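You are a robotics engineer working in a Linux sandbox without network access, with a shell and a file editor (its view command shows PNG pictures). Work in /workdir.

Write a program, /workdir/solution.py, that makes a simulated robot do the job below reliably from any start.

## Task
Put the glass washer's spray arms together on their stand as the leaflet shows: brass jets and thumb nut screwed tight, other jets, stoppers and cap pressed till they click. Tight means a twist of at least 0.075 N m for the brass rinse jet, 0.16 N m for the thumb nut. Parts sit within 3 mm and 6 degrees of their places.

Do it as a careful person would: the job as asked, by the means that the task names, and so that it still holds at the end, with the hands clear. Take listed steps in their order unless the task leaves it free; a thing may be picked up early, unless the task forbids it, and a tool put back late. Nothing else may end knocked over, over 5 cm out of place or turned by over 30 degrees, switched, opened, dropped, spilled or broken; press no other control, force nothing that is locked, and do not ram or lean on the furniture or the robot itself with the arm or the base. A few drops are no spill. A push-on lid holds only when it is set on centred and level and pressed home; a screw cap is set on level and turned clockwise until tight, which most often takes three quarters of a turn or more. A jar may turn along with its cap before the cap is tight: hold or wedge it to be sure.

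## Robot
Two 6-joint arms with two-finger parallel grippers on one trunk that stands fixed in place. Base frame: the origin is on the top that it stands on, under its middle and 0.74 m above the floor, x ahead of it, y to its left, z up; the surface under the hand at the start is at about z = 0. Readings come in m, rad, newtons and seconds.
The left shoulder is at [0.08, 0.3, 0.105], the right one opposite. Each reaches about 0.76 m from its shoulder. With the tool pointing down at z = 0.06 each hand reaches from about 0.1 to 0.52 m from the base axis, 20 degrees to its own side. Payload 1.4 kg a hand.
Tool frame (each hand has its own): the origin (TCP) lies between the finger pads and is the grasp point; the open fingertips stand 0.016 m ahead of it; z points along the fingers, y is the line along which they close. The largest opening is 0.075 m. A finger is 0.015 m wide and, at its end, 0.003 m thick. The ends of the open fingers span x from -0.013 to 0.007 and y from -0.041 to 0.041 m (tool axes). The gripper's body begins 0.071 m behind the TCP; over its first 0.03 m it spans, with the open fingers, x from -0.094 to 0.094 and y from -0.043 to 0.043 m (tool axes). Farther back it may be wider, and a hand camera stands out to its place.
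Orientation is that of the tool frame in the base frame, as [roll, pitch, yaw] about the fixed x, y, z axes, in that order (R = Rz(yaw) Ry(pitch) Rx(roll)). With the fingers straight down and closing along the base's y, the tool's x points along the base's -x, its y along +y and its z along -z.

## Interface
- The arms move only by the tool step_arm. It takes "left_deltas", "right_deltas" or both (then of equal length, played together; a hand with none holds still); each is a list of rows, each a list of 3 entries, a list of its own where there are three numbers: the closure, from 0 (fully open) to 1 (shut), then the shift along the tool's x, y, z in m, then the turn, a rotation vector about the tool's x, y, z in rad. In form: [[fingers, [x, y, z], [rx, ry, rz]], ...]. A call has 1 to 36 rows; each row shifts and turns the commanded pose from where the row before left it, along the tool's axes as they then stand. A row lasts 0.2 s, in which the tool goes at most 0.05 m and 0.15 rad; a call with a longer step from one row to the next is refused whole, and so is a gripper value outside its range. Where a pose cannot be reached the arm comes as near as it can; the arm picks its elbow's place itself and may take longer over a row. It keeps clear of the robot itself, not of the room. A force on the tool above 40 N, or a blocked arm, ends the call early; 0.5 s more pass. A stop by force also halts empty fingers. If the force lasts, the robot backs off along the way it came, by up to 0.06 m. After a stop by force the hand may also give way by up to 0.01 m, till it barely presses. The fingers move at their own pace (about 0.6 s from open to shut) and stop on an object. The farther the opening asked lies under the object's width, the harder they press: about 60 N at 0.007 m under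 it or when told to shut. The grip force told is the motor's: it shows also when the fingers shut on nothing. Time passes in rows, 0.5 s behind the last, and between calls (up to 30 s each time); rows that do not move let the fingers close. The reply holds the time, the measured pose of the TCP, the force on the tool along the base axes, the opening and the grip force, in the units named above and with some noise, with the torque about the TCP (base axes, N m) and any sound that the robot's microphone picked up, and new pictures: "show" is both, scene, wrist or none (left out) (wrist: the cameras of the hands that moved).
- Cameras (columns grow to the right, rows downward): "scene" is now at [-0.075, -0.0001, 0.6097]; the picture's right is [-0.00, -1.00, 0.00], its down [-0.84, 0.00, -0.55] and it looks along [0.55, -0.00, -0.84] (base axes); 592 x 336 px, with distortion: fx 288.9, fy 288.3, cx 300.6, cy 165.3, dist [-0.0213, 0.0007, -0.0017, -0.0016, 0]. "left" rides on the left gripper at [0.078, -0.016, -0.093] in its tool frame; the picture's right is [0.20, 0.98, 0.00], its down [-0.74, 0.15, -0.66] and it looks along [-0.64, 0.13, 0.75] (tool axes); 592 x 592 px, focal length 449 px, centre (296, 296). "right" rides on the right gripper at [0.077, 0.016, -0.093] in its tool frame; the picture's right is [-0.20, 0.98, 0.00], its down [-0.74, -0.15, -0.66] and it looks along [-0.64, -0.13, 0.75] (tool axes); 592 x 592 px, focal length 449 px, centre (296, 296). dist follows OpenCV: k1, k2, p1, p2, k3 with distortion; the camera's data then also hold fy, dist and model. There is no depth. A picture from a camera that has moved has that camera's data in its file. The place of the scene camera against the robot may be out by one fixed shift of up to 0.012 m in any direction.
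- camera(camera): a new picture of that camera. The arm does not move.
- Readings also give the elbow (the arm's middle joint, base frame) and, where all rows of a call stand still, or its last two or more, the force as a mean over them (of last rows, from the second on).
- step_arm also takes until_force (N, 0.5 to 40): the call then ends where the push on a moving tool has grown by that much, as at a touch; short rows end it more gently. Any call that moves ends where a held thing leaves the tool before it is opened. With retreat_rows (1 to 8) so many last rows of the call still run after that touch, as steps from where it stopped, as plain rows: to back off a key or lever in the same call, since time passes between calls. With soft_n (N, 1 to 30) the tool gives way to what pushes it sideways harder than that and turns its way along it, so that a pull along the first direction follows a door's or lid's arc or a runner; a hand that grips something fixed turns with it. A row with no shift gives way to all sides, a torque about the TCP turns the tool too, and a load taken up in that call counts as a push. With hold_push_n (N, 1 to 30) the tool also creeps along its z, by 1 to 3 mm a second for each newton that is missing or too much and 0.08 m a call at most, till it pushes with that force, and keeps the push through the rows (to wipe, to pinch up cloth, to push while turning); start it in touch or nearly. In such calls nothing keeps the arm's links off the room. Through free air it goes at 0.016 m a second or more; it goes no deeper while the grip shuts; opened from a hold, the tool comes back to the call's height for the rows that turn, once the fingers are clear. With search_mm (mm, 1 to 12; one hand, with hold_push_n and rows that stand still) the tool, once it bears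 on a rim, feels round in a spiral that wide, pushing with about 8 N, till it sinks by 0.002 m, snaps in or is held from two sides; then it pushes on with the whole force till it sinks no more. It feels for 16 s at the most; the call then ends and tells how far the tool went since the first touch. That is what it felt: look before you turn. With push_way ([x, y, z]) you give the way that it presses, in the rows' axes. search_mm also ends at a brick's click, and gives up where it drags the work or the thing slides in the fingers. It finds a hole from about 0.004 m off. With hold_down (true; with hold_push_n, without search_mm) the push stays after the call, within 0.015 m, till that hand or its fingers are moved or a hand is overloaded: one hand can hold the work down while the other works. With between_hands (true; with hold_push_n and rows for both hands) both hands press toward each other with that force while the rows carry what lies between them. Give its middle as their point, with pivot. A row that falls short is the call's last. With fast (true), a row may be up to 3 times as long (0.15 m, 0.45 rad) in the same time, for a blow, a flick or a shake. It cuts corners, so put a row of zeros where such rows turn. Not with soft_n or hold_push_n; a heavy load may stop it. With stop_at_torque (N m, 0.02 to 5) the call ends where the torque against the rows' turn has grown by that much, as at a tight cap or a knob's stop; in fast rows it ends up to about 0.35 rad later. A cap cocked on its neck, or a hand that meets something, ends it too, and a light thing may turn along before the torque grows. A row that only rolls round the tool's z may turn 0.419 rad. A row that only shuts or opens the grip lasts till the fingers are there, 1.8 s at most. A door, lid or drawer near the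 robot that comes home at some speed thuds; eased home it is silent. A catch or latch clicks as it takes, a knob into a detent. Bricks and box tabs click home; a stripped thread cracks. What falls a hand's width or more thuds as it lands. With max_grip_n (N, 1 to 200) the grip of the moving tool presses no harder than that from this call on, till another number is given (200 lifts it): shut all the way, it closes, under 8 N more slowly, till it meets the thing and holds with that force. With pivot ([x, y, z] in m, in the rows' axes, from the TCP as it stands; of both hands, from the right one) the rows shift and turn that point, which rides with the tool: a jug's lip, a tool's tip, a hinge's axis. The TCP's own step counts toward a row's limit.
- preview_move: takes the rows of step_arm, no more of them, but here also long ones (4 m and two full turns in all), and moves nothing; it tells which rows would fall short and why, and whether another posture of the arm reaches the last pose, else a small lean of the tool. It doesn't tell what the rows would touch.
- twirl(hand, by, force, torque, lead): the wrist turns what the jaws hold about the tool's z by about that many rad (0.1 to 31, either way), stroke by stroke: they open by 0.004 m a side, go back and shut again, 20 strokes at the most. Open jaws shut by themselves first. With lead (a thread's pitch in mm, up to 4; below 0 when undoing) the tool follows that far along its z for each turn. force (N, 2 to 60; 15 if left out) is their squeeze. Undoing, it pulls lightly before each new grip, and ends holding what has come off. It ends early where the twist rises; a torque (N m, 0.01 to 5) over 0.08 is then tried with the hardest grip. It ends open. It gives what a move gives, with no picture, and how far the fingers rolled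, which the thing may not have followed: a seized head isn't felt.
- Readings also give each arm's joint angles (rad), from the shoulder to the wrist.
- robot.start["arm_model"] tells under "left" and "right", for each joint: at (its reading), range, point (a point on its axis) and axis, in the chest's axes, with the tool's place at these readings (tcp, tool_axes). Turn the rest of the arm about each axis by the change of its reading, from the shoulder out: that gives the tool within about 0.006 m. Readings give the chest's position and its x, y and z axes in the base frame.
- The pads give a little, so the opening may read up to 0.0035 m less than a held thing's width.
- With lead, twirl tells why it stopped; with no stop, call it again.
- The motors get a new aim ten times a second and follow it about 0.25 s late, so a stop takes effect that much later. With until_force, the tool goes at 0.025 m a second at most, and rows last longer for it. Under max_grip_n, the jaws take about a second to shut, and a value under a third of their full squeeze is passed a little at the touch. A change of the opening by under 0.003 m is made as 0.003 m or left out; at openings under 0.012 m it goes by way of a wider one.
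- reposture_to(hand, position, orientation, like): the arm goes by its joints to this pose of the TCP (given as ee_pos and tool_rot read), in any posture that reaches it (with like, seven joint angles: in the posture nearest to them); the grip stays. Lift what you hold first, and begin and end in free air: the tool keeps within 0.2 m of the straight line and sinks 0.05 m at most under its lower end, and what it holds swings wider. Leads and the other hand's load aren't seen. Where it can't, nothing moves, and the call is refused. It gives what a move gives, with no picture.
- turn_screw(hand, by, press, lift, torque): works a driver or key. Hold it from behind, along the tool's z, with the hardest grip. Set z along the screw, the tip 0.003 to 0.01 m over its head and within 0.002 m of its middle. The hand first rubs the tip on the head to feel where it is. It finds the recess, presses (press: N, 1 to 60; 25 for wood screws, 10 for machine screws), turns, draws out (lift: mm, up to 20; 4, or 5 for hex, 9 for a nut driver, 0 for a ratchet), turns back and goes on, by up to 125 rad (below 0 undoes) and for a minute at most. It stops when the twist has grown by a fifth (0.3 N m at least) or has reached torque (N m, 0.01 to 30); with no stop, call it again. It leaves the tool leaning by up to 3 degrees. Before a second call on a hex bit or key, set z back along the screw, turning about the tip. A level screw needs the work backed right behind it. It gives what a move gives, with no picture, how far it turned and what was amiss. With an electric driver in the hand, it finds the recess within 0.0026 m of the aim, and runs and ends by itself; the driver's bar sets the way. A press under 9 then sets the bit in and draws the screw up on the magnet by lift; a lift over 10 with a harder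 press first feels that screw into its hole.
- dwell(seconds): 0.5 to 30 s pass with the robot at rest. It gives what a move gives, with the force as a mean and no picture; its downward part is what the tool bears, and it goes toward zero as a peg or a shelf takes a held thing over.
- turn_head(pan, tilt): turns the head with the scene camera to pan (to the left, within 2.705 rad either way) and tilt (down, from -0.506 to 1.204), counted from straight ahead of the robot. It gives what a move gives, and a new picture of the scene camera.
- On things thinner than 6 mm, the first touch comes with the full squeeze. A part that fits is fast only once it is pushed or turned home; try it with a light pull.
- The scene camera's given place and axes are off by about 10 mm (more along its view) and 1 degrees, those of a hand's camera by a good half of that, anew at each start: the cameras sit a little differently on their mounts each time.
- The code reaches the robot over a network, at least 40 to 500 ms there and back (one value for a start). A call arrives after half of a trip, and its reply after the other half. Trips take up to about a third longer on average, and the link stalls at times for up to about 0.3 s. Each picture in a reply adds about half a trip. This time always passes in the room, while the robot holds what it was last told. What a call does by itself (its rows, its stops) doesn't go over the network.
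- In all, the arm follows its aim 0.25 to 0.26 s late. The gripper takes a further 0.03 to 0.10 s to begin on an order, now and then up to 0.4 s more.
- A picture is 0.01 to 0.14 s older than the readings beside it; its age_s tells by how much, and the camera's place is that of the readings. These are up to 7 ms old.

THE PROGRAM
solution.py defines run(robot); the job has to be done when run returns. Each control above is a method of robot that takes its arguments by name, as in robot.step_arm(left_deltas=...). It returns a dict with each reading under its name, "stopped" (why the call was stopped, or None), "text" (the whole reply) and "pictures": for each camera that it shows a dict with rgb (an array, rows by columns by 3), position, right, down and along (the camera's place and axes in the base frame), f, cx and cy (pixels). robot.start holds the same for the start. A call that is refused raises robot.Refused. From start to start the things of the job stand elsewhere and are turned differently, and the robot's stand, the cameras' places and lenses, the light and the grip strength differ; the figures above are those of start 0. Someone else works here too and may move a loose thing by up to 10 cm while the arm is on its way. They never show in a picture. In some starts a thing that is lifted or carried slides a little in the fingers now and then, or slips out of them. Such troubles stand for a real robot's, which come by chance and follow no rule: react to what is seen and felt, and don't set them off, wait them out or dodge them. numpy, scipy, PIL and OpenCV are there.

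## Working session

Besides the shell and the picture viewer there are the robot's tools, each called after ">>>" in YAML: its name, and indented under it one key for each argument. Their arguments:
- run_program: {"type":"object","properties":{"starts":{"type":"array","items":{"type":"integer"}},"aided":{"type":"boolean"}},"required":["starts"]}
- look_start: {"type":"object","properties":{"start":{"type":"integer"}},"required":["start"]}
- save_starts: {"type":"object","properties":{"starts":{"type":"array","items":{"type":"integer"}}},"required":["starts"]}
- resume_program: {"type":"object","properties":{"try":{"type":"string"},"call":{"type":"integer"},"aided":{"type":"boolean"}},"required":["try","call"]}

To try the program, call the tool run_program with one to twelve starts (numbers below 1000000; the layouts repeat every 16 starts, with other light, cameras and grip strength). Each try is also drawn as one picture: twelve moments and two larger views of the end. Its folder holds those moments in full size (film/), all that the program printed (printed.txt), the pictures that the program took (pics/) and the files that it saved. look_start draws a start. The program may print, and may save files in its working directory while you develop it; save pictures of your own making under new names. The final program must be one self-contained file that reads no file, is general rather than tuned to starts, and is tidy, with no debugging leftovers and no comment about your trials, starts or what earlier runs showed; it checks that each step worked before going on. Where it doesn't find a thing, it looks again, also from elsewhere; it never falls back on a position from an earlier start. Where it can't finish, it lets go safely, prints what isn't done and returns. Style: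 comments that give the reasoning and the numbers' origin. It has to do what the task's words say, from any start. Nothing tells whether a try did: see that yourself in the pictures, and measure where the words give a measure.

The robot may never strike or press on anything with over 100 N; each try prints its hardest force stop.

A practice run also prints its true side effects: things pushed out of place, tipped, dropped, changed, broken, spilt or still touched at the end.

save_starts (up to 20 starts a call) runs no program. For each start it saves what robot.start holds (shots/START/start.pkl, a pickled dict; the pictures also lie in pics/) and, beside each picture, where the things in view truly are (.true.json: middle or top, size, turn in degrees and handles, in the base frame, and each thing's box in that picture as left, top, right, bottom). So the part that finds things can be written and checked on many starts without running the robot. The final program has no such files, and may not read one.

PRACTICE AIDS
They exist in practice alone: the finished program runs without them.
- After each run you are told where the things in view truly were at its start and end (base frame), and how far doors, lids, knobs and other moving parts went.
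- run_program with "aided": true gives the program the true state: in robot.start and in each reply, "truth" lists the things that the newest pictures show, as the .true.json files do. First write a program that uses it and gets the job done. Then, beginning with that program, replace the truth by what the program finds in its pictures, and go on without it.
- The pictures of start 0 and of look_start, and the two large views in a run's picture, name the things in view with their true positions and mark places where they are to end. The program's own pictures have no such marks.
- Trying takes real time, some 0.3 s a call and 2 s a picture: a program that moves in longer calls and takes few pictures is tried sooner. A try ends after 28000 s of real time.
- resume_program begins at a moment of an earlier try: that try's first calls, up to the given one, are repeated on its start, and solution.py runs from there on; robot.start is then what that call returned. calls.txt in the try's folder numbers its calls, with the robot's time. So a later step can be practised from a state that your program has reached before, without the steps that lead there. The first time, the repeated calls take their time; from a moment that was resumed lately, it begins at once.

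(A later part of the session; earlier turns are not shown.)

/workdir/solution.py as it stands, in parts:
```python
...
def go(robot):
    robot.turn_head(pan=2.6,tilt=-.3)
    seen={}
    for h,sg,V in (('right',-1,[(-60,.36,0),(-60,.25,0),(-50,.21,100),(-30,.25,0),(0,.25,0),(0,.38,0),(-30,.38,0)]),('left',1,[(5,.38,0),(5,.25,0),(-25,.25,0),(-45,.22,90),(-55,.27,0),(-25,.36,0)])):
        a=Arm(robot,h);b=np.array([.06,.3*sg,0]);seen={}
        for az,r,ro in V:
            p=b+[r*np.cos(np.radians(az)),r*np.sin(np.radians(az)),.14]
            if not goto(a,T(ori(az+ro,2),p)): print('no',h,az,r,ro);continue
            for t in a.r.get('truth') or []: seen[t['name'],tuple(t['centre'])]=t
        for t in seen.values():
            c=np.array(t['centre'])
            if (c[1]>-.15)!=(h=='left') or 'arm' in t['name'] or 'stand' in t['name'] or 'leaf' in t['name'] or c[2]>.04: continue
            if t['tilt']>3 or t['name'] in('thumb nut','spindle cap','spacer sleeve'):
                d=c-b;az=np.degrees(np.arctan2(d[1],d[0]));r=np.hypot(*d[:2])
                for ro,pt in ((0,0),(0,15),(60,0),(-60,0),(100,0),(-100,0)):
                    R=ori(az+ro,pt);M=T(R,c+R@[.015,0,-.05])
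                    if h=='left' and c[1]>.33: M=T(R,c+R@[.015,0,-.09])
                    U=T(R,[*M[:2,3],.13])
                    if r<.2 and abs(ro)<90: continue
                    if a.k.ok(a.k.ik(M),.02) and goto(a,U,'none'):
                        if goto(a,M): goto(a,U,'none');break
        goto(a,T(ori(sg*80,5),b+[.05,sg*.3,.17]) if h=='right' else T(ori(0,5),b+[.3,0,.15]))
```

>>> run_program:
  starts: [0,1,2,3,4,5,6,7,8,9,10,11]
  aided: true

```text
start 0: the program crashed; ended at 16 s after 11 calls; force stops 0; side effects: none; picture: runs/009_start0/film.png
truly, at the start (base frame, m): spray arm stand middle [0.325, -0.105, 0.074], turned -90.0 degrees; bearing ring middle [0.277, 0.379, 0.013], turned -76.0 degrees; bearing ring middle [0.333, 0.191, 0.013], turned 28.0 degrees; bearing ring middle [0.369, 0.134, 0.013], turned 164.0 degrees; spacer sleeve middle [0.447, 0.262, 0.019], turned -85.0 degrees; wash arm middle [0.325, 0.335, 0.032], turned 0.0 degrees; rinse arm middle [0.268, 0.22, 0.021], turned 103.0 degrees; drive jet middle [0.314, -0.539, 0.009], turned 84.0 degrees; wash jet middle [0.423, -0.502, 0.017], turned 110.0 degrees; wash jet middle [0.459, -0.37, 0.017], turned -27.0 degrees; wash jet middle [0.253, -0.375, 0.017], turned 70.0 degrees; wash jet middle [0.267, -0.321, 0.017], turned 116.0 degrees; drive jet middle [0.272, -0.451, 0.017], turned -96.0 degrees; end stopper middle [0.364, -0.47, 0.019], turned -178.0 degrees; end stopper middle [0.428, -0.424, 0.019], turned 156.0 degrees; brass rinse jet middle [0.269, -0.41, 0.017], turned -9.0 degrees
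truly, at the end (base frame, m): spray arm stand middle [0.325, -0.105, 0.074], turned -90.0 degrees; spacer sleeve middle [0.447, 0.262, 0.019], turned -85.0 degrees; wash arm middle [0.325, 0.335, 0.032], turned 0.0 degrees; rinse arm middle [0.268, 0.22, 0.021], turned 103.0 degrees; wash jet middle [0.423, -0.502, 0.017], turned 110.0 degrees; wash jet middle [0.459, -0.37, 0.017], turned -27.0 degrees; wash jet middle [0.253, -0.375, 0.017], turned 70.0 degrees; wash jet middle [0.267, -0.321, 0.017], turned 116.0 degrees; end stopper middle [0.364, -0.47, 0.019], turned -178.0 degrees; brass rinse jet middle [0.269, -0.41, 0.017], turned -9.0 degrees; brass rinse jet middle [0.303, -0.341, 0.017], turned -180.0 degrees; brass rinse jet middle [0.324, -0.414, 0.017], turned 30.0 degrees; spindle cap middle [0.387, -0.274, 0.016], turned 105.0 degrees; arm board middle [0.325, 0.255, 0.013], turned -90.0 degrees; jet board middle [0.325, -0.4, 0.01], turned -90.0 degrees; laundry tub middle [0.29, 0.535, 0.043], turned 180.0 degrees
no right 0 0.38 0
no right -30 0.38 0
real 1532.1555483341217 1554.6767807006836
Traceback (most recent call last):
  File "solution.py", line 5, in run
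    try: go(robot)
         ~~^^^^^^^
  File "solution.py", line 35, in go
    if t['tilt']>3 or t['name'] in('thumb nut','spindle cap','spacer sleeve'):
       ~^^^^^^^^
KeyError: 'tilt'

start 1: the program crashed; ended at 17 s after 11 calls; force stops 0; side effects: none; picture: runs/009_start1/film.png
truly, at the start (base frame, m): spray arm stand middle [0.325, -0.105, 0.074], turned -90.0 degrees; bearing ring middle [0.163, 0.251, 0.009], turned -49.0 degrees; bearing ring middle [0.278, 0.134, 0.013], turned 36.0 degrees; bearing ring middle [0.275, 0.078, 0.005], turned -161.0 degrees; spacer sleeve middle [0.434, 0.199, 0.019], turned -104.0 degrees; wash arm middle [0.325, 0.335, 0.032], turned 0.0 degrees; rinse arm middle [0.325, 0.245, 0.031], turned -90.0 degrees; drive jet middle [0.443, -0.408, 0.017], turned 12.0 degrees; wash jet middle [0.309, -0.525, 0.017], turned 160.0 degrees; wash jet middle [0.426, -0.323, 0.017], turned -42.0 degrees; wash jet middle [0.361, -0.464, 0.017], turned -43.0 degrees; wash jet middle [0.243, -0.31, 0.017], turned -74.0 degrees; drive jet middle [0.25, -0.39, 0.017], turned 109.0 degrees; end stopper middle [0.185, -0.308, 0.019], turned -105.0 degrees; end stopper middle [0.468, -0.337, 0.019], turned -32.0 degrees; brass rinse jet middle [0.329, -0.348, 0.017], turned -40.0 degrees
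truly, at the end (base frame, m): spray arm stand middle [0.325, -0.105, 0.074], turned -90.0 degrees; spacer sleeve middle [0.434, 0.199, 0.019], turned -104.0 degrees; wash arm middle [0.325, 0.335, 0.032], turned 0.0 degrees; rinse arm middle [0.325, 0.245, 0.031], turned -90.0 degrees; drive jet middle [0.443, -0.408, 0.017], turned 12.0 degrees; wash jet middle [0.426, -0.323, 0.017], turned -42.0 degrees; wash jet middle [0.361, -0.464, 0.017], turned -43.0 degrees; wash jet middle [0.243, -0.31, 0.017], turned -74.0 degrees; drive jet middle [0.25, -0.39, 0.017], turned 109.0 degrees; end stopper middle [0.468, -0.337, 0.019], turned -32.0 degrees; brass rinse jet middle [0.329, -0.348, 0.017], turned -40.0 degrees; brass rinse jet middle [0.281, -0.447, 0.017], turned 136.0 degrees; brass rinse jet middle [0.344, -0.397, 0.017], turned 29.0 degrees; thumb nut middle [0.41, -0.523, 0.015], turned 18.0 degrees; arm board middle [0.325, 0.255, 0.013], turned -90.0 degrees; jet board middle [0.325, -0.4, 0.01], turned -90.0 degrees
no right 0 0.38 0
no right -30 0.38 0
real 1558.074937582016 1576.8081996440887
Traceback (most recent call last):
  File "solution.py", line 5, in run
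    try: go(robot)
         ~~^^^^^^^
  File "solution.py", line 35, in go
    if t['tilt']>3 or t['name'] in('thumb nut','spindle cap','spacer sleeve'):
       ~^^^^^^^^
KeyError: 'tilt'

start 2: the program crashed; ended at 19 s after 17 calls; force stops 0; side effects: none; picture: runs/009_start2/film.png
truly, at the start (base frame, m): spray arm stand middle [0.328, -0.103, 0.074], turned -91.0 degrees; bearing ring middle [0.342, 0.301, 0.013], turned 89.0 degrees; bearing ring middle [0.357, 0.125, 0.011], turned -169.0 degrees; bearing ring middle [0.26, 0.085, 0.005], turned -83.0 degrees; spacer sleeve middle [0.456, 0.149, 0.019], turned 3.0 degrees; wash arm middle [0.336, 0.341, 0.032], turned -3.0 degrees; rinse arm middle [0.331, 0.251, 0.031], turned -93.0 degrees; drive jet middle [0.408, -0.341, 0.017], turned 53.0 degrees; wash jet middle [0.289, -0.318, 0.017], turned -17.0 degrees; wash jet middle [0.328, -0.318, 0.017], turned 109.0 degrees; drive jet middle [0.365, -0.43, 0.017], turned -90.0 degrees; end stopper middle [0.197, -0.299, 0.019], turned 9.0 degrees; brass rinse jet middle [0.364, -0.377, 0.017], turned 71.0 degrees; brass rinse jet middle [0.278, -0.381, 0.017], turned -31.0 degrees; brass rinse jet middle [0.322, -0.403, 0.017], turned -98.0 degrees; brass rinse jet middle [0.461, -0.329, 0.017], turned 83.0 degrees
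truly, at the end (base frame, m): bearing ring middle [0.342, 0.301, 0.013], turned 89.0 degrees; wash arm middle [0.336, 0.341, 0.032], turned -3.0 degrees; rinse arm middle [0.331, 0.251, 0.031], turned -93.0 degrees; wash jet middle [0.461, -0.512, 0.017], turned 5.0 degrees; wash jet middle [0.355, -0.482, 0.017], turned -127.0 degrees; thumb nut middle [0.295, -0.536, 0.013], turned 173.0 degrees; spindle cap middle [0.197, -0.526, 0.016], turned 44.0 degrees; arm board middle [0.332, 0.261, 0.013], turned -93.0 degrees; orange napkin middle [0.263, -0.662, 0.018], its own corners [[0.248, -0.771, 0.001], [0.201, -0.676, 0.001], [0.213, -0.585, 0.001], [0.299, -0.652, 0.0]], 22% lying open; jet board middle [0.325, -0.4, 0.01], turned -90.0 degrees; laundry tub middle [0.29, 0.535, 0.043], turned 180.0 degrees; green tea towel middle [0.506, -0.696, 0.022], its own corners [[0.425, -0.779, 0.001], [0.462, -0.676, 0.001], [0.448, -0.585, 0.024], [0.657, -0.751, 0.001]], 27% lying open; leaflet middle [0.607, -0.048, 0.133], turned -90.0 degrees
no right 0 0.38 0
no right -30 0.38 0
real 1502.2487497329712 1528.338754415512
Traceback (most recent call last):
  File "solution.py", line 5, in run
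    try: go(robot)
         ~~^^^^^^^
  File "solution.py", line 35, in go
    if t['tilt']>3 or t['name'] in('thumb nut','spindle cap','spacer sleeve'):
       ~^^^^^^^^
KeyError: 'tilt'

start 3: the program crashed; ended at 17 s after 11 calls; force stops 0; side effects: none; picture: runs/009_start3/film.png
truly, at the start (base frame, m): spray arm stand middle [0.325, -0.105, 0.074], turned -90.0 degrees; bearing ring middle [0.357, 0.368, 0.013], turned -112.0 degrees; bearing ring middle [0.303, 0.186, 0.013], turned -114.0 degrees; bearing ring middle [0.37, 0.089, 0.005], turned -126.0 degrees; spacer sleeve middle [0.45, 0.187, 0.019], turned -8.0 degrees; wash arm middle [0.325, 0.335, 0.032], turned 0.0 degrees; rinse arm middle [0.278, 0.209, 0.023], turned -53.0 degrees; drive jet middle [0.264, -0.525, 0.017], turned -55.0 degrees; wash jet middle [0.526, -0.465, 0.009], turned -88.0 degrees; wash jet middle [0.434, -0.526, 0.017], turned 121.0 degrees; wash jet middle [0.369, -0.394, 0.017], turned -7.0 degrees; wash jet middle [0.291, -0.39, 0.017], turned 87.0 degrees; drive jet middle [0.25, -0.308, 0.017], turned 10.0 degrees; end stopper middle [0.155, -0.325, 0.011], turned 80.0 degrees; end stopper middle [0.22, -0.37, 0.021], turned -90.0 degrees; brass rinse jet middle [0.292, -0.31, 0.017], turned -90.0 degrees
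truly, at the end (base frame, m): spray arm stand middle [0.325, -0.105, 0.074], turned -90.0 degrees; bearing ring middle [0.357, 0.368, 0.013], turned -112.0 degrees; spacer sleeve middle [0.45, 0.187, 0.019], turned -8.0 degrees; wash arm middle [0.325, 0.335, 0.032], turned 0.0 degrees; rinse arm middle [0.278, 0.209, 0.023], turned -53.0 degrees; wash jet middle [0.434, -0.526, 0.017], turned 121.0 degrees; wash jet middle [0.369, -0.394, 0.017], turned -7.0 degrees; wash jet middle [0.291, -0.39, 0.017], turned 87.0 degrees; drive jet middle [0.25, -0.308, 0.017], turned 10.0 degrees; brass rinse jet middle [0.292, -0.31, 0.017], turned -90.0 degrees; brass rinse jet middle [0.33, -0.313, 0.017], turned -79.0 degrees; brass rinse jet middle [0.292, -0.346, 0.017], turned -51.0 degrees; spindle cap middle [0.451, -0.405, 0.016], turned -31.0 degrees; arm board middle [0.325, 0.255, 0.013], turned -90.0 degrees; jet board middle [0.325, -0.4, 0.01], turned -90.0 degrees; laundry tub middle [0.29, 0.535, 0.043], turned 180.0 degrees
no right 0 0.38 0
no right -30 0.38 0
real 1559.696201324463 1579.412192106247
Traceback (most recent call last):
  File "solution.py", line 5, in run
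    try: go(robot)
         ~~^^^^^^^
  File "solution.py", line 35, in go
    if t['tilt']>3 or t['name'] in('thumb nut','spindle cap','spacer sleeve'):
       ~^^^^^^^^
KeyError: 'tilt'

start 4: the program crashed; ended at 21 s after 17 calls; force stops 0; side effects: none; picture: runs/009_start4/film.png
truly, at the start (base frame, m): spray arm stand middle [0.325, -0.105, 0.074], turned -90.0 degrees; bearing ring middle [0.169, 0.237, 0.013], turned -79.0 degrees; bearing ring middle [0.445, 0.079, 0.005], turned 20.0 degrees; bearing ring middle [0.277, 0.082, 0.005], turned 18.0 degrees; spacer sleeve middle [0.433, 0.145, 0.019], turned -38.0 degrees; wash arm middle [0.317, 0.339, 0.032], turned -1.0 degrees; rinse arm middle [0.315, 0.249, 0.031], turned -91.0 degrees; drive jet middle [0.496, -0.381, 0.009], turned 78.0 degrees; wash jet middle [0.318, -0.569, 0.009], turned 155.0 degrees; wash jet middle [0.502, -0.481, 0.009], turned 93.0 degrees; wash jet middle [0.343, -0.316, 0.017], turned 159.0 degrees; wash jet middle [0.33, -0.363, 0.017], turned 112.0 degrees; drive jet middle [0.331, -0.404, 0.017], turned -50.0 degrees; end stopper middle [0.211, -0.471, 0.019], turned -118.0 degrees; end stopper middle [0.182, -0.41, 0.019], turned 36.0 degrees; brass rinse jet middle [0.28, -0.404, 0.017], turned -27.0 degrees
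truly, at the end (base frame, m): spacer sleeve middle [0.433, 0.145, 0.019], turned -38.0 degrees; wash arm middle [0.317, 0.339, 0.032], turned -1.0 degrees; rinse arm middle [0.315, 0.249, 0.031], turned -91.0 degrees; wash jet middle [0.318, -0.569, 0.009], turned 155.0 degrees; arm board middle [0.315, 0.259, 0.013], turned -91.0 degrees; orange napkin middle [0.263, -0.662, 0.018], its own corners [[0.248, -0.771, 0.001], [0.201, -0.676, 0.001], [0.213, -0.585, 0.001], [0.299, -0.652, 0.0]], 22% lying open; jet board middle [0.327, -0.403, 0.01], turned -92.0 degrees; green tea towel middle [0.506, -0.696, 0.022], its own corners [[0.425, -0.779, 0.001], [0.462, -0.676, 0.001], [0.448, -0.585, 0.024], [0.657, -0.751, 0.001]], 27% lying open; laundry tub middle [0.29, 0.535, 0.043], turned 180.0 degrees; leaflet middle [0.603, -0.03, 0.133], turned -90.0 degrees
no right 0 0.38 0
no right -30 0.38 0
real 1502.0194385051727 1529.1133561134338
Traceback (most recent call last):
  File "solution.py", line 5, in run
    try: go(robot)
         ~~^^^^^^^
  File "solution.py", line 35, in go
    if t['tilt']>3 or t['name'] in('thumb nut','spindle cap','spacer sleeve'):
       ~^^^^^^^^
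KeyError: 'tilt'

start 5: the program crashed; ended at 16 s after 11 calls; force stops 0; side effects: none; picture: runs/009_start5/film.png
truly, at the start (base frame, m): spray arm stand middle [0.325, -0.105, 0.074], turned -90.0 degrees; bearing ring middle [0.194, 0.293, 0.013], turned 86.0 degrees; bearing ring middle [0.294, 0.082, 0.005], turned 35.0 degrees; bearing ring middle [0.29, 0.201, 0.013], turned -29.0 degrees; spacer sleeve middle [0.339, 0.372, 0.019], turned 8.0 degrees; wash arm middle [0.37, 0.279, 0.022], turned 176.0 degrees; rinse arm middle [0.261, 0.164, 0.024], turned -72.0 degrees; drive jet middle [0.257, -0.279, 0.017], turned -115.0 degrees; wash jet middle [0.399, -0.508, 0.017], turned -137.0 degrees; wash jet middle [0.365, -0.31, 0.017], turned -90.0 degrees; wash jet middle [0.34, -0.434, 0.017], turned -2.0 degrees; drive jet middle [0.269, -0.435, 0.017], turned 122.0 degrees; end stopper middle [0.461, -0.469, 0.019], turned 166.0 degrees; end stopper middle [0.311, -0.278, 0.019], turned -28.0 degrees; brass rinse jet middle [0.299, -0.331, 0.017], turned -90.0 degrees; brass rinse jet middle [0.247, -0.351, 0.017], turned 174.0 degrees
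truly, at the end (base frame, m): spray arm stand middle [0.325, -0.105, 0.074], turned -90.0 degrees; spacer sleeve middle [0.339, 0.372, 0.019], turned 8.0 degrees; wash arm middle [0.37, 0.279, 0.022], turned 176.0 degrees; rinse arm middle [0.261, 0.164, 0.024], turned -72.0 degrees; drive jet middle [0.257, -0.279, 0.017], turned -115.0 degrees; wash jet middle [0.399, -0.508, 0.017], turned -137.0 degrees; wash jet middle [0.365, -0.31, 0.017], turned -90.0 degrees; wash jet middle [0.34, -0.434, 0.017], turned -2.0 degrees; drive jet middle [0.269, -0.435, 0.017], turned 122.0 degrees; end stopper middle [0.311, -0.278, 0.019], turned -28.0 degrees; brass rinse jet middle [0.299, -0.331, 0.017], turned -90.0 degrees; brass rinse jet middle [0.247, -0.351, 0.017], turned 174.0 degrees; brass rinse jet middle [0.338, -0.469, 0.017], turned 23.0 degrees; thumb nut middle [0.479, -0.324, 0.014], turned -31.0 degrees; spindle cap middle [0.44, -0.394, 0.016], turned -23.0 degrees; arm board middle [0.325, 0.255, 0.013], turned -90.0 degrees
no right 0 0.38 0
no right -30 0.38 0
real 1531.1266617774963 1554.879667043686
Traceback (most recent call last):
  File "solution.py", line 5, in run
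    try: go(robot)
         ~~^^^^^^^
  File "solution.py", line 35, in go
    if t['tilt']>3 or t['name'] in('thumb nut','spindle cap','spacer sleeve'):
       ~^^^^^^^^
KeyError: 'tilt'

start 6: the program crashed; ended at 23 s after 17 calls; force stops 0; side effects: none; picture: runs/009_start6/film.png
truly, at the start (base frame, m): spray arm stand middle [0.25, -0.108, 0.074], turned -89.0 degrees; bearing ring middle [0.432, 0.304, 0.013], turned -147.0 degrees; bearing ring middle [0.289, 0.134, 0.013], turned 22.0 degrees; bearing ring middle [0.347, 0.126, 0.011], turned -31.0 degrees; spacer sleeve middle [0.18, 0.17, 0.019], turned 21.0 degrees; wash arm middle [0.312, 0.34, 0.032], turned 2.0 degrees; rinse arm middle [0.315, 0.25, 0.031], turned -88.0 degrees; drive jet middle [0.436, -0.544, 0.009], turned -179.0 degrees; wash jet middle [0.352, -0.475, 0.017], turned -42.0 degrees; wash jet middle [0.33, -0.564, 0.009], turned -166.0 degrees; wash jet middle [0.366, -0.354, 0.017], turned 3.0 degrees; wash jet middle [0.252, -0.357, 0.017], turned 9.0 degrees; drive jet middle [0.337, -0.403, 0.017], turned -151.0 degrees; end stopper middle [0.194, -0.287, 0.019], turned -41.0 degrees; brass rinse jet middle [0.331, -0.325, 0.017], turned -170.0 degrees; brass rinse jet middle [0.254, -0.457, 0.017], turned -110.0 degrees
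truly, at the end (base frame, m): bearing ring middle [0.432, 0.304, 0.013], turned -147.0 degrees; wash arm middle [0.312, 0.34, 0.032], turned 2.0 degrees; rinse arm middle [0.315, 0.25, 0.031], turned -88.0 degrees; drive jet middle [0.436, -0.544, 0.009], turned -179.0 degrees; wash jet middle [0.352, -0.475, 0.017], turned -42.0 degrees; wash jet middle [0.33, -0.564, 0.009], turned -166.0 degrees; arm board middle [0.315, 0.26, 0.013], turned -88.0 degrees; orange napkin middle [0.263, -0.662, 0.018], its own corners [[0.248, -0.771, 0.001], [0.201, -0.676, 0.001], [0.213, -0.585, 0.001], [0.299, -0.652, 0.0]], 22% lying open; jet board middle [0.325, -0.4, 0.01], turned -90.0 degrees; green tea towel middle [0.506, -0.696, 0.022], its own corners [[0.425, -0.779, 0.001], [0.462, -0.676, 0.001], [0.448, -0.585, 0.024], [0.657, -0.751, 0.001]], 27% lying open; laundry tub middle [0.29, 0.535, 0.043], turned 180.0 degrees; leaflet middle [0.59, -0.067, 0.133], turned -90.0 degrees
no right 0 0.38 0
no right -30 0.38 0
real 1556.6664345264435 1582.5152294635773
Traceback (most recent call last):
  File "solution.py", line 5, in run
    try: go(robot)
         ~~^^^^^^^
  File "solution.py", line 35, in go
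    if t['tilt']>3 or t['name'] in('thumb nut','spindle cap','spacer sleeve'):
       ~^^^^^^^^
KeyError: 'tilt'

start 7: the program crashed; ended at 18 s after 11 calls; force stops 0; side effects: none; picture: runs/009_start7/film.png
truly, at the start (base frame, m): spray arm stand middle [0.284, -0.091, 0.074], turned 6.0 degrees; bearing ring middle [0.182, 0.272, 0.013], turned -41.0 degrees; bearing ring middle [0.295, 0.102, 0.005], turned -98.0 degrees; bearing ring middle [0.28, 0.199, 0.013], turned -154.0 degrees; spacer sleeve middle [0.375, 0.166, 0.019], turned -96.0 degrees; wash arm middle [0.325, 0.335, 0.032], turned 0.0 degrees; rinse arm middle [0.325, 0.245, 0.031], turned -90.0 degrees; drive jet middle [0.4, -0.45, 0.017], turned 125.0 degrees; wash jet middle [0.409, -0.322, 0.017], turned 46.0 degrees; wash jet middle [0.485, -0.343, 0.009], turned 126.0 degrees; wash jet middle [0.245, -0.453, 0.017], turned -21.0 degrees; wash jet middle [0.32, -0.401, 0.017], turned -177.0 degrees; drive jet middle [0.355, -0.443, 0.017], turned 60.0 degrees; end stopper middle [0.237, -0.28, 0.019], turned -157.0 degrees; end stopper middle [0.238, -0.538, 0.011], turned -137.0 degrees; brass rinse jet middle [0.292, -0.31, 0.017], turned -90.0 degrees
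truly, at the end (base frame, m): spray arm stand middle [0.284, -0.091, 0.074], turned 6.0 degrees; spacer sleeve middle [0.375, 0.166, 0.019], turned -96.0 degrees; wash arm middle [0.325, 0.335, 0.032], turned 0.0 degrees; rinse arm middle [0.325, 0.245, 0.031], turned -90.0 degrees; drive jet middle [0.4, -0.45, 0.017], turned 125.0 degrees; wash jet middle [0.409, -0.322, 0.017], turned 46.0 degrees; wash jet middle [0.485, -0.343, 0.009], turned 126.0 degrees; wash jet middle [0.32, -0.401, 0.017], turned -177.0 degrees; drive jet middle [0.355, -0.443, 0.017], turned 60.0 degrees; end stopper middle [0.237, -0.28, 0.019], turned -157.0 degrees; brass rinse jet middle [0.292, -0.31, 0.017], turned -90.0 degrees; brass rinse jet middle [0.331, -0.325, 0.017], turned 15.0 degrees; brass rinse jet middle [0.375, -0.39, 0.017], turned 97.0 degrees; thumb nut middle [0.43, -0.516, 0.015], turned 51.0 degrees; arm board middle [0.325, 0.255, 0.013], turned -90.0 degrees; jet board middle [0.325, -0.4, 0.01], turned -90.0 degrees
no right 0 0.38 0
no right -30 0.38 0
real 1501.627608537674 1524.580480337143
Traceback (most recent call last):
  File "solution.py", line 5, in run
    try: go(robot)
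         ~~^^^^^^^
  File "solution.py", line 35, in go
    if t['tilt']>3 or t['name'] in('thumb nut','spindle cap','spacer sleeve'):
       ~^^^^^^^^
KeyError: 'tilt'

start 8: the program crashed; ended at 15 s after 11 calls; force stops 0; side effects: none; picture: runs/009_start8/film.png
truly, at the start (base frame, m): spray arm stand middle [0.34, -0.123, 0.074], turned 90.0 degrees; bearing ring middle [0.216, 0.222, 0.013], turned 75.0 degrees; bearing ring middle [0.315, 0.112, 0.013], turned 163.0 degrees; bearing ring middle [0.303, 0.162, 0.013], turned -98.0 degrees; spacer sleeve middle [0.406, 0.344, 0.016], turned 103.0 degrees; wash arm middle [0.325, 0.285, 0.032], turned 0.0 degrees; rinse arm middle [0.325, 0.195, 0.031], turned -90.0 degrees; drive jet middle [0.389, -0.352, 0.017], turned -61.0 degrees; wash jet middle [0.415, -0.534, 0.017], turned -44.0 degrees; wash jet middle [0.201, -0.455, 0.017], turned -85.0 degrees; wash jet middle [0.333, -0.36, 0.017], turned -54.0 degrees; wash jet middle [0.273, -0.44, 0.017], turned 179.0 degrees; drive jet middle [0.27, -0.402, 0.017], turned 66.0 degrees; end stopper middle [0.128, -0.568, 0.011], turned -63.0 degrees; end stopper middle [0.196, -0.498, 0.019], turned -131.0 degrees; brass rinse jet middle [0.349, -0.414, 0.017], turned 3.0 degrees
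truly, at the end (base frame, m): spray arm stand middle [0.34, -0.123, 0.074], turned 90.0 degrees; spacer sleeve middle [0.406, 0.344, 0.016], turned 103.0 degrees; wash arm middle [0.325, 0.285, 0.032], turned 0.0 degrees; rinse arm middle [0.325, 0.195, 0.031], turned -90.0 degrees; drive jet middle [0.389, -0.352, 0.017], turned -61.0 degrees; wash jet middle [0.415, -0.534, 0.017], turned -44.0 degrees; wash jet middle [0.333, -0.36, 0.017], turned -54.0 degrees; wash jet middle [0.273, -0.44, 0.017], turned 179.0 degrees; drive jet middle [0.27, -0.402, 0.017], turned 66.0 degrees; brass rinse jet middle [0.349, -0.414, 0.017], turned 3.0 degrees; brass rinse jet middle [0.255, -0.361, 0.017], turned 4.0 degrees; brass rinse jet middle [0.47, -0.379, 0.017], turned 86.0 degrees; thumb nut middle [0.486, -0.57, 0.012], turned -98.0 degrees; arm board middle [0.325, 0.205, 0.013], turned -90.0 degrees; jet board middle [0.325, -0.45, 0.01], turned -90.0 degrees; laundry tub middle [0.29, 0.485, 0.043], turned 180.0 degrees
no right 0 0.38 0
no right -30 0.38 0
real 1529.0528836250305 1551.5180275440216
Traceback (most recent call last):
  File "solution.py", line 5, in run
    try: go(robot)
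         ~~^^^^^^^
  File "solution.py", line 35, in go
    if t['tilt']>3 or t['name'] in('thumb nut','spindle cap','spacer sleeve'):
       ~^^^^^^^^
KeyError: 'tilt'

start 9: the program crashed; ended at 18 s after 11 calls; force stops 0; side effects: none; picture: runs/009_start9/film.png
truly, at the start (base frame, m): spray arm stand middle [0.325, -0.105, 0.074], turned -90.0 degrees; bearing ring middle [0.277, 0.271, 0.013], turned -27.0 degrees; bearing ring middle [0.369, 0.218, 0.013], turned 170.0 degrees; bearing ring middle [0.353, 0.164, 0.013], turned -89.0 degrees; spacer sleeve middle [0.45, 0.104, 0.013], turned 6.0 degrees; wash arm middle [0.326, 0.338, 0.032], turned 1.0 degrees; rinse arm middle [0.259, 0.202, 0.021], turned 54.0 degrees; drive jet middle [0.183, -0.277, 0.017], turned 14.0 degrees; wash jet middle [0.49, -0.31, 0.009], turned 99.0 degrees; wash jet middle [0.163, -0.485, 0.009], turned 0.0 degrees; wash jet middle [0.36, -0.355, 0.017], turned 105.0 degrees; wash jet middle [0.314, -0.376, 0.017], turned -34.0 degrees; drive jet middle [0.327, -0.322, 0.017], turned -90.0 degrees; end stopper middle [0.179, -0.315, 0.019], turned -24.0 degrees; brass rinse jet middle [0.279, -0.331, 0.017], turned -42.0 degrees; brass rinse jet middle [0.337, -0.412, 0.017], turned -118.0 degrees
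truly, at the end (base frame, m): spray arm stand middle [0.325, -0.105, 0.074], turned -90.0 degrees; bearing ring middle [0.369, 0.218, 0.013], turned 170.0 degrees; wash arm middle [0.326, 0.338, 0.032], turned 1.0 degrees; wash jet middle [0.49, -0.31, 0.009], turned 99.0 degrees; wash jet middle [0.36, -0.355, 0.017], turned 105.0 degrees; wash jet middle [0.314, -0.376, 0.017], turned -34.0 degrees; drive jet middle [0.327, -0.322, 0.017], turned -90.0 degrees; end stopper middle [0.376, -0.493, 0.019], turned 56.0 degrees; brass rinse jet middle [0.279, -0.331, 0.017], turned -42.0 degrees; brass rinse jet middle [0.337, -0.412, 0.017], turned -118.0 degrees; thumb nut middle [0.394, -0.29, 0.015], turned 3.0 degrees; spindle cap middle [0.388, -0.406, 0.016], turned 134.0 degrees; arm board middle [0.327, 0.258, 0.013], turned -89.0 degrees; jet board middle [0.325, -0.4, 0.01], turned -90.0 degrees; laundry tub middle [0.29, 0.535, 0.043], turned 180.0 degrees; leaflet middle [0.599, -0.053, 0.133], turned -90.0 degrees
no right 0 0.38 0
no right -30 0.38 0
real 1501.394208908081 1523.9586815834045
Traceback (most recent call last):
  File "solution.py", line 5, in run
    try: go(robot)
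         ~~^^^^^^^
  File "solution.py", line 35, in go
    if t['tilt']>3 or t['name'] in('thumb nut','spindle cap','spacer sleeve'):
       ~^^^^^^^^
KeyError: 'tilt'

start 10: the program crashed; ended at 17 s after 11 calls; force stops 0; side effects: none; picture: runs/009_start10/film.png
truly, at the start (base frame, m): spray arm stand middle [0.325, -0.105, 0.074], turned -90.0 degrees; bearing ring middle [0.182, 0.216, 0.013], turned 174.0 degrees; bearing ring middle [0.24, 0.215, 0.013], turned 99.0 degrees; bearing ring middle [0.308, 0.216, 0.013], turned 148.0 degrees; spacer sleeve middle [0.401, 0.165, 0.019], turned 20.0 degrees; wash arm middle [0.325, 0.335, 0.032], turned 0.0 degrees; rinse arm middle [0.259, 0.198, 0.029], turned 54.0 degrees; drive jet middle [0.464, -0.441, 0.017], turned 107.0 degrees; wash jet middle [0.464, -0.302, 0.017], turned -87.0 degrees; wash jet middle [0.339, -0.303, 0.017], turned 92.0 degrees; wash jet middle [0.36, -0.338, 0.017], turned -130.0 degrees; drive jet middle [0.35, -0.424, 0.017], turned 61.0 degrees; end stopper middle [0.249, -0.279, 0.019], turned 16.0 degrees; brass rinse jet middle [0.31, -0.357, 0.017], turned 106.0 degrees; brass rinse jet middle [0.302, -0.396, 0.017], turned -33.0 degrees; brass rinse jet middle [0.397, -0.338, 0.017], turned 173.0 degrees
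truly, at the end (base frame, m): spray arm stand middle [0.325, -0.105, 0.074], turned -90.0 degrees; spacer sleeve middle [0.401, 0.165, 0.019], turned 20.0 degrees; wash arm middle [0.325, 0.335, 0.032], turned 0.0 degrees; wash jet middle [0.464, -0.302, 0.017], turned -87.0 degrees; wash jet middle [0.339, -0.303, 0.017], turned 92.0 degrees; wash jet middle [0.36, -0.338, 0.017], turned -130.0 degrees; drive jet middle [0.35, -0.424, 0.017], turned 61.0 degrees; end stopper middle [0.382, -0.52, 0.019], turned 2.0 degrees; brass rinse jet middle [0.31, -0.357, 0.017], turned 106.0 degrees; brass rinse jet middle [0.33, -0.468, 0.017], turned 126.0 degrees; brass rinse jet middle [0.302, -0.396, 0.017], turned -33.0 degrees; brass rinse jet middle [0.397, -0.338, 0.017], turned 173.0 degrees; arm board middle [0.325, 0.255, 0.013], turned -90.0 degrees; jet board middle [0.325, -0.4, 0.01], turned -90.0 degrees; laundry tub middle [0.29, 0.535, 0.043], turned 180.0 degrees; leaflet middle [0.603, -0.046, 0.133], turned -90.0 degrees
no right 0 0.38 0
no right -30 0.38 0
real 1554.8774960041046 1575.0613996982574
Traceback (most recent call last):
  File "solution.py", line 5, in run
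    try: go(robot)
         ~~^^^^^^^
  File "solution.py", line 35, in go
    if t['tilt']>3 or t['name'] in('thumb nut','spindle cap','spacer sleeve'):
       ~^^^^^^^^
KeyError: 'tilt'

start 11: the program crashed; ended at 24 s after 17 calls; force stops 0; side effects: none; picture: runs/009_start11/film.png
truly, at the start (base frame, m): spray arm stand middle [0.302, -0.106, 0.074], turned -87.0 degrees; bearing ring middle [0.211, 0.111, 0.009], turned -17.0 degrees; bearing ring middle [0.278, 0.207, 0.013], turned -12.0 degrees; bearing ring middle [0.273, 0.082, 0.005], turned -127.0 degrees; spacer sleeve middle [0.434, 0.188, 0.019], turned -155.0 degrees; wash arm middle [0.325, 0.335, 0.032], turned 0.0 degrees; rinse arm middle [0.248, 0.177, 0.021], turned 84.0 degrees; wash jet middle [0.421, -0.48, 0.017], turned -11.0 degrees; wash jet middle [0.392, -0.305, 0.017], turned 133.0 degrees; wash jet middle [0.328, -0.302, 0.017], turned -159.0 degrees; wash jet middle [0.365, -0.37, 0.017], turned -90.0 degrees; drive jet middle [0.324, -0.377, 0.017], turned 5.0 degrees; end stopper middle [0.178, -0.326, 0.019], turned -74.0 degrees; end stopper middle [0.468, -0.413, 0.019], turned -85.0 degrees; brass rinse jet middle [0.244, -0.371, 0.017], turned -120.0 degrees; brass rinse jet middle [0.302, -0.338, 0.017], turned 178.0 degrees
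truly, at the end (base frame, m): spacer sleeve middle [0.434, 0.188, 0.019], turned -155.0 degrees; wash arm middle [0.325, 0.335, 0.032], turned 0.0 degrees; brass rinse jet middle [0.286, -0.462, 0.017], turned 178.0 degrees; brass rinse jet middle [0.186, -0.554, 0.009], turned -35.0 degrees; arm board middle [0.325, 0.255, 0.013], turned -90.0 degrees; orange napkin middle [0.263, -0.662, 0.018], its own corners [[0.248, -0.771, 0.001], [0.201, -0.676, 0.001], [0.213, -0.585, 0.001], [0.299, -0.652, 0.0]], 22% lying open; jet board middle [0.325, -0.4, 0.01], turned -90.0 degrees; laundry tub middle [0.29, 0.535, 0.043], turned 180.0 degrees
no right 0 0.38 0
no right -30 0.38 0
real 1528.5510759353638 1558.4518048763275
Traceback (most recent call last):
  File "solution.py", line 5, in run
    try: go(robot)
         ~~^^^^^^^
  File "solution.py", line 35, in go
    if t['tilt']>3 or t['name'] in('thumb nut','spindle cap','spacer sleeve'):
       ~^^^^^^^^
KeyError: 'tilt'
```

```bash
cd /workdir; grep real runs/009_*/printed.txt
```

```text
runs/009_start0/printed.txt:real 1532.1555483341217 1554.6767807006836
runs/009_start1/printed.txt:real 1558.074937582016 1576.8081996440887
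runs/009_start10/printed.txt:real 1554.8774960041046 1575.0613996982574
runs/009_start11/printed.txt:real 1528.5510759353638 1558.4518048763275
runs/009_start2/printed.txt:real 1502.2487497329712 1528.338754415512
runs/009_start3/printed.txt:real 1559.696201324463 1579.412192106247
runs/009_start4/printed.txt:real 1502.0194385051727 1529.1133561134338
runs/009_start5/printed.txt:real 1531.1266617774963 1554.879667043686
runs/009_start6/printed.txt:real 1556.6664345264435 1582.5152294635773
runs/009_start7/printed.txt:real 1501.627608537674 1524.580480337143
runs/009_start8/printed.txt:real 1529.0528836250305 1551.5180275440216
runs/009_start9/printed.txt:real 1501.394208908081 1523.9586815834045
```

```bash
cd /workdir; sed -i "s/if t\['tilt'\]>3 or/if t.get('tilt',0)>3 or/; s/T(ori(az+ro,2),p)/T(ori(az+ro,2 if r<.3 else 10),p)/; s/or 'leaf' in t\['name'\]/or 'leaf' in t['name'] or 'tilt' not in t or 'board' in t['name']/" solution.py
```

```text
(no output)
```

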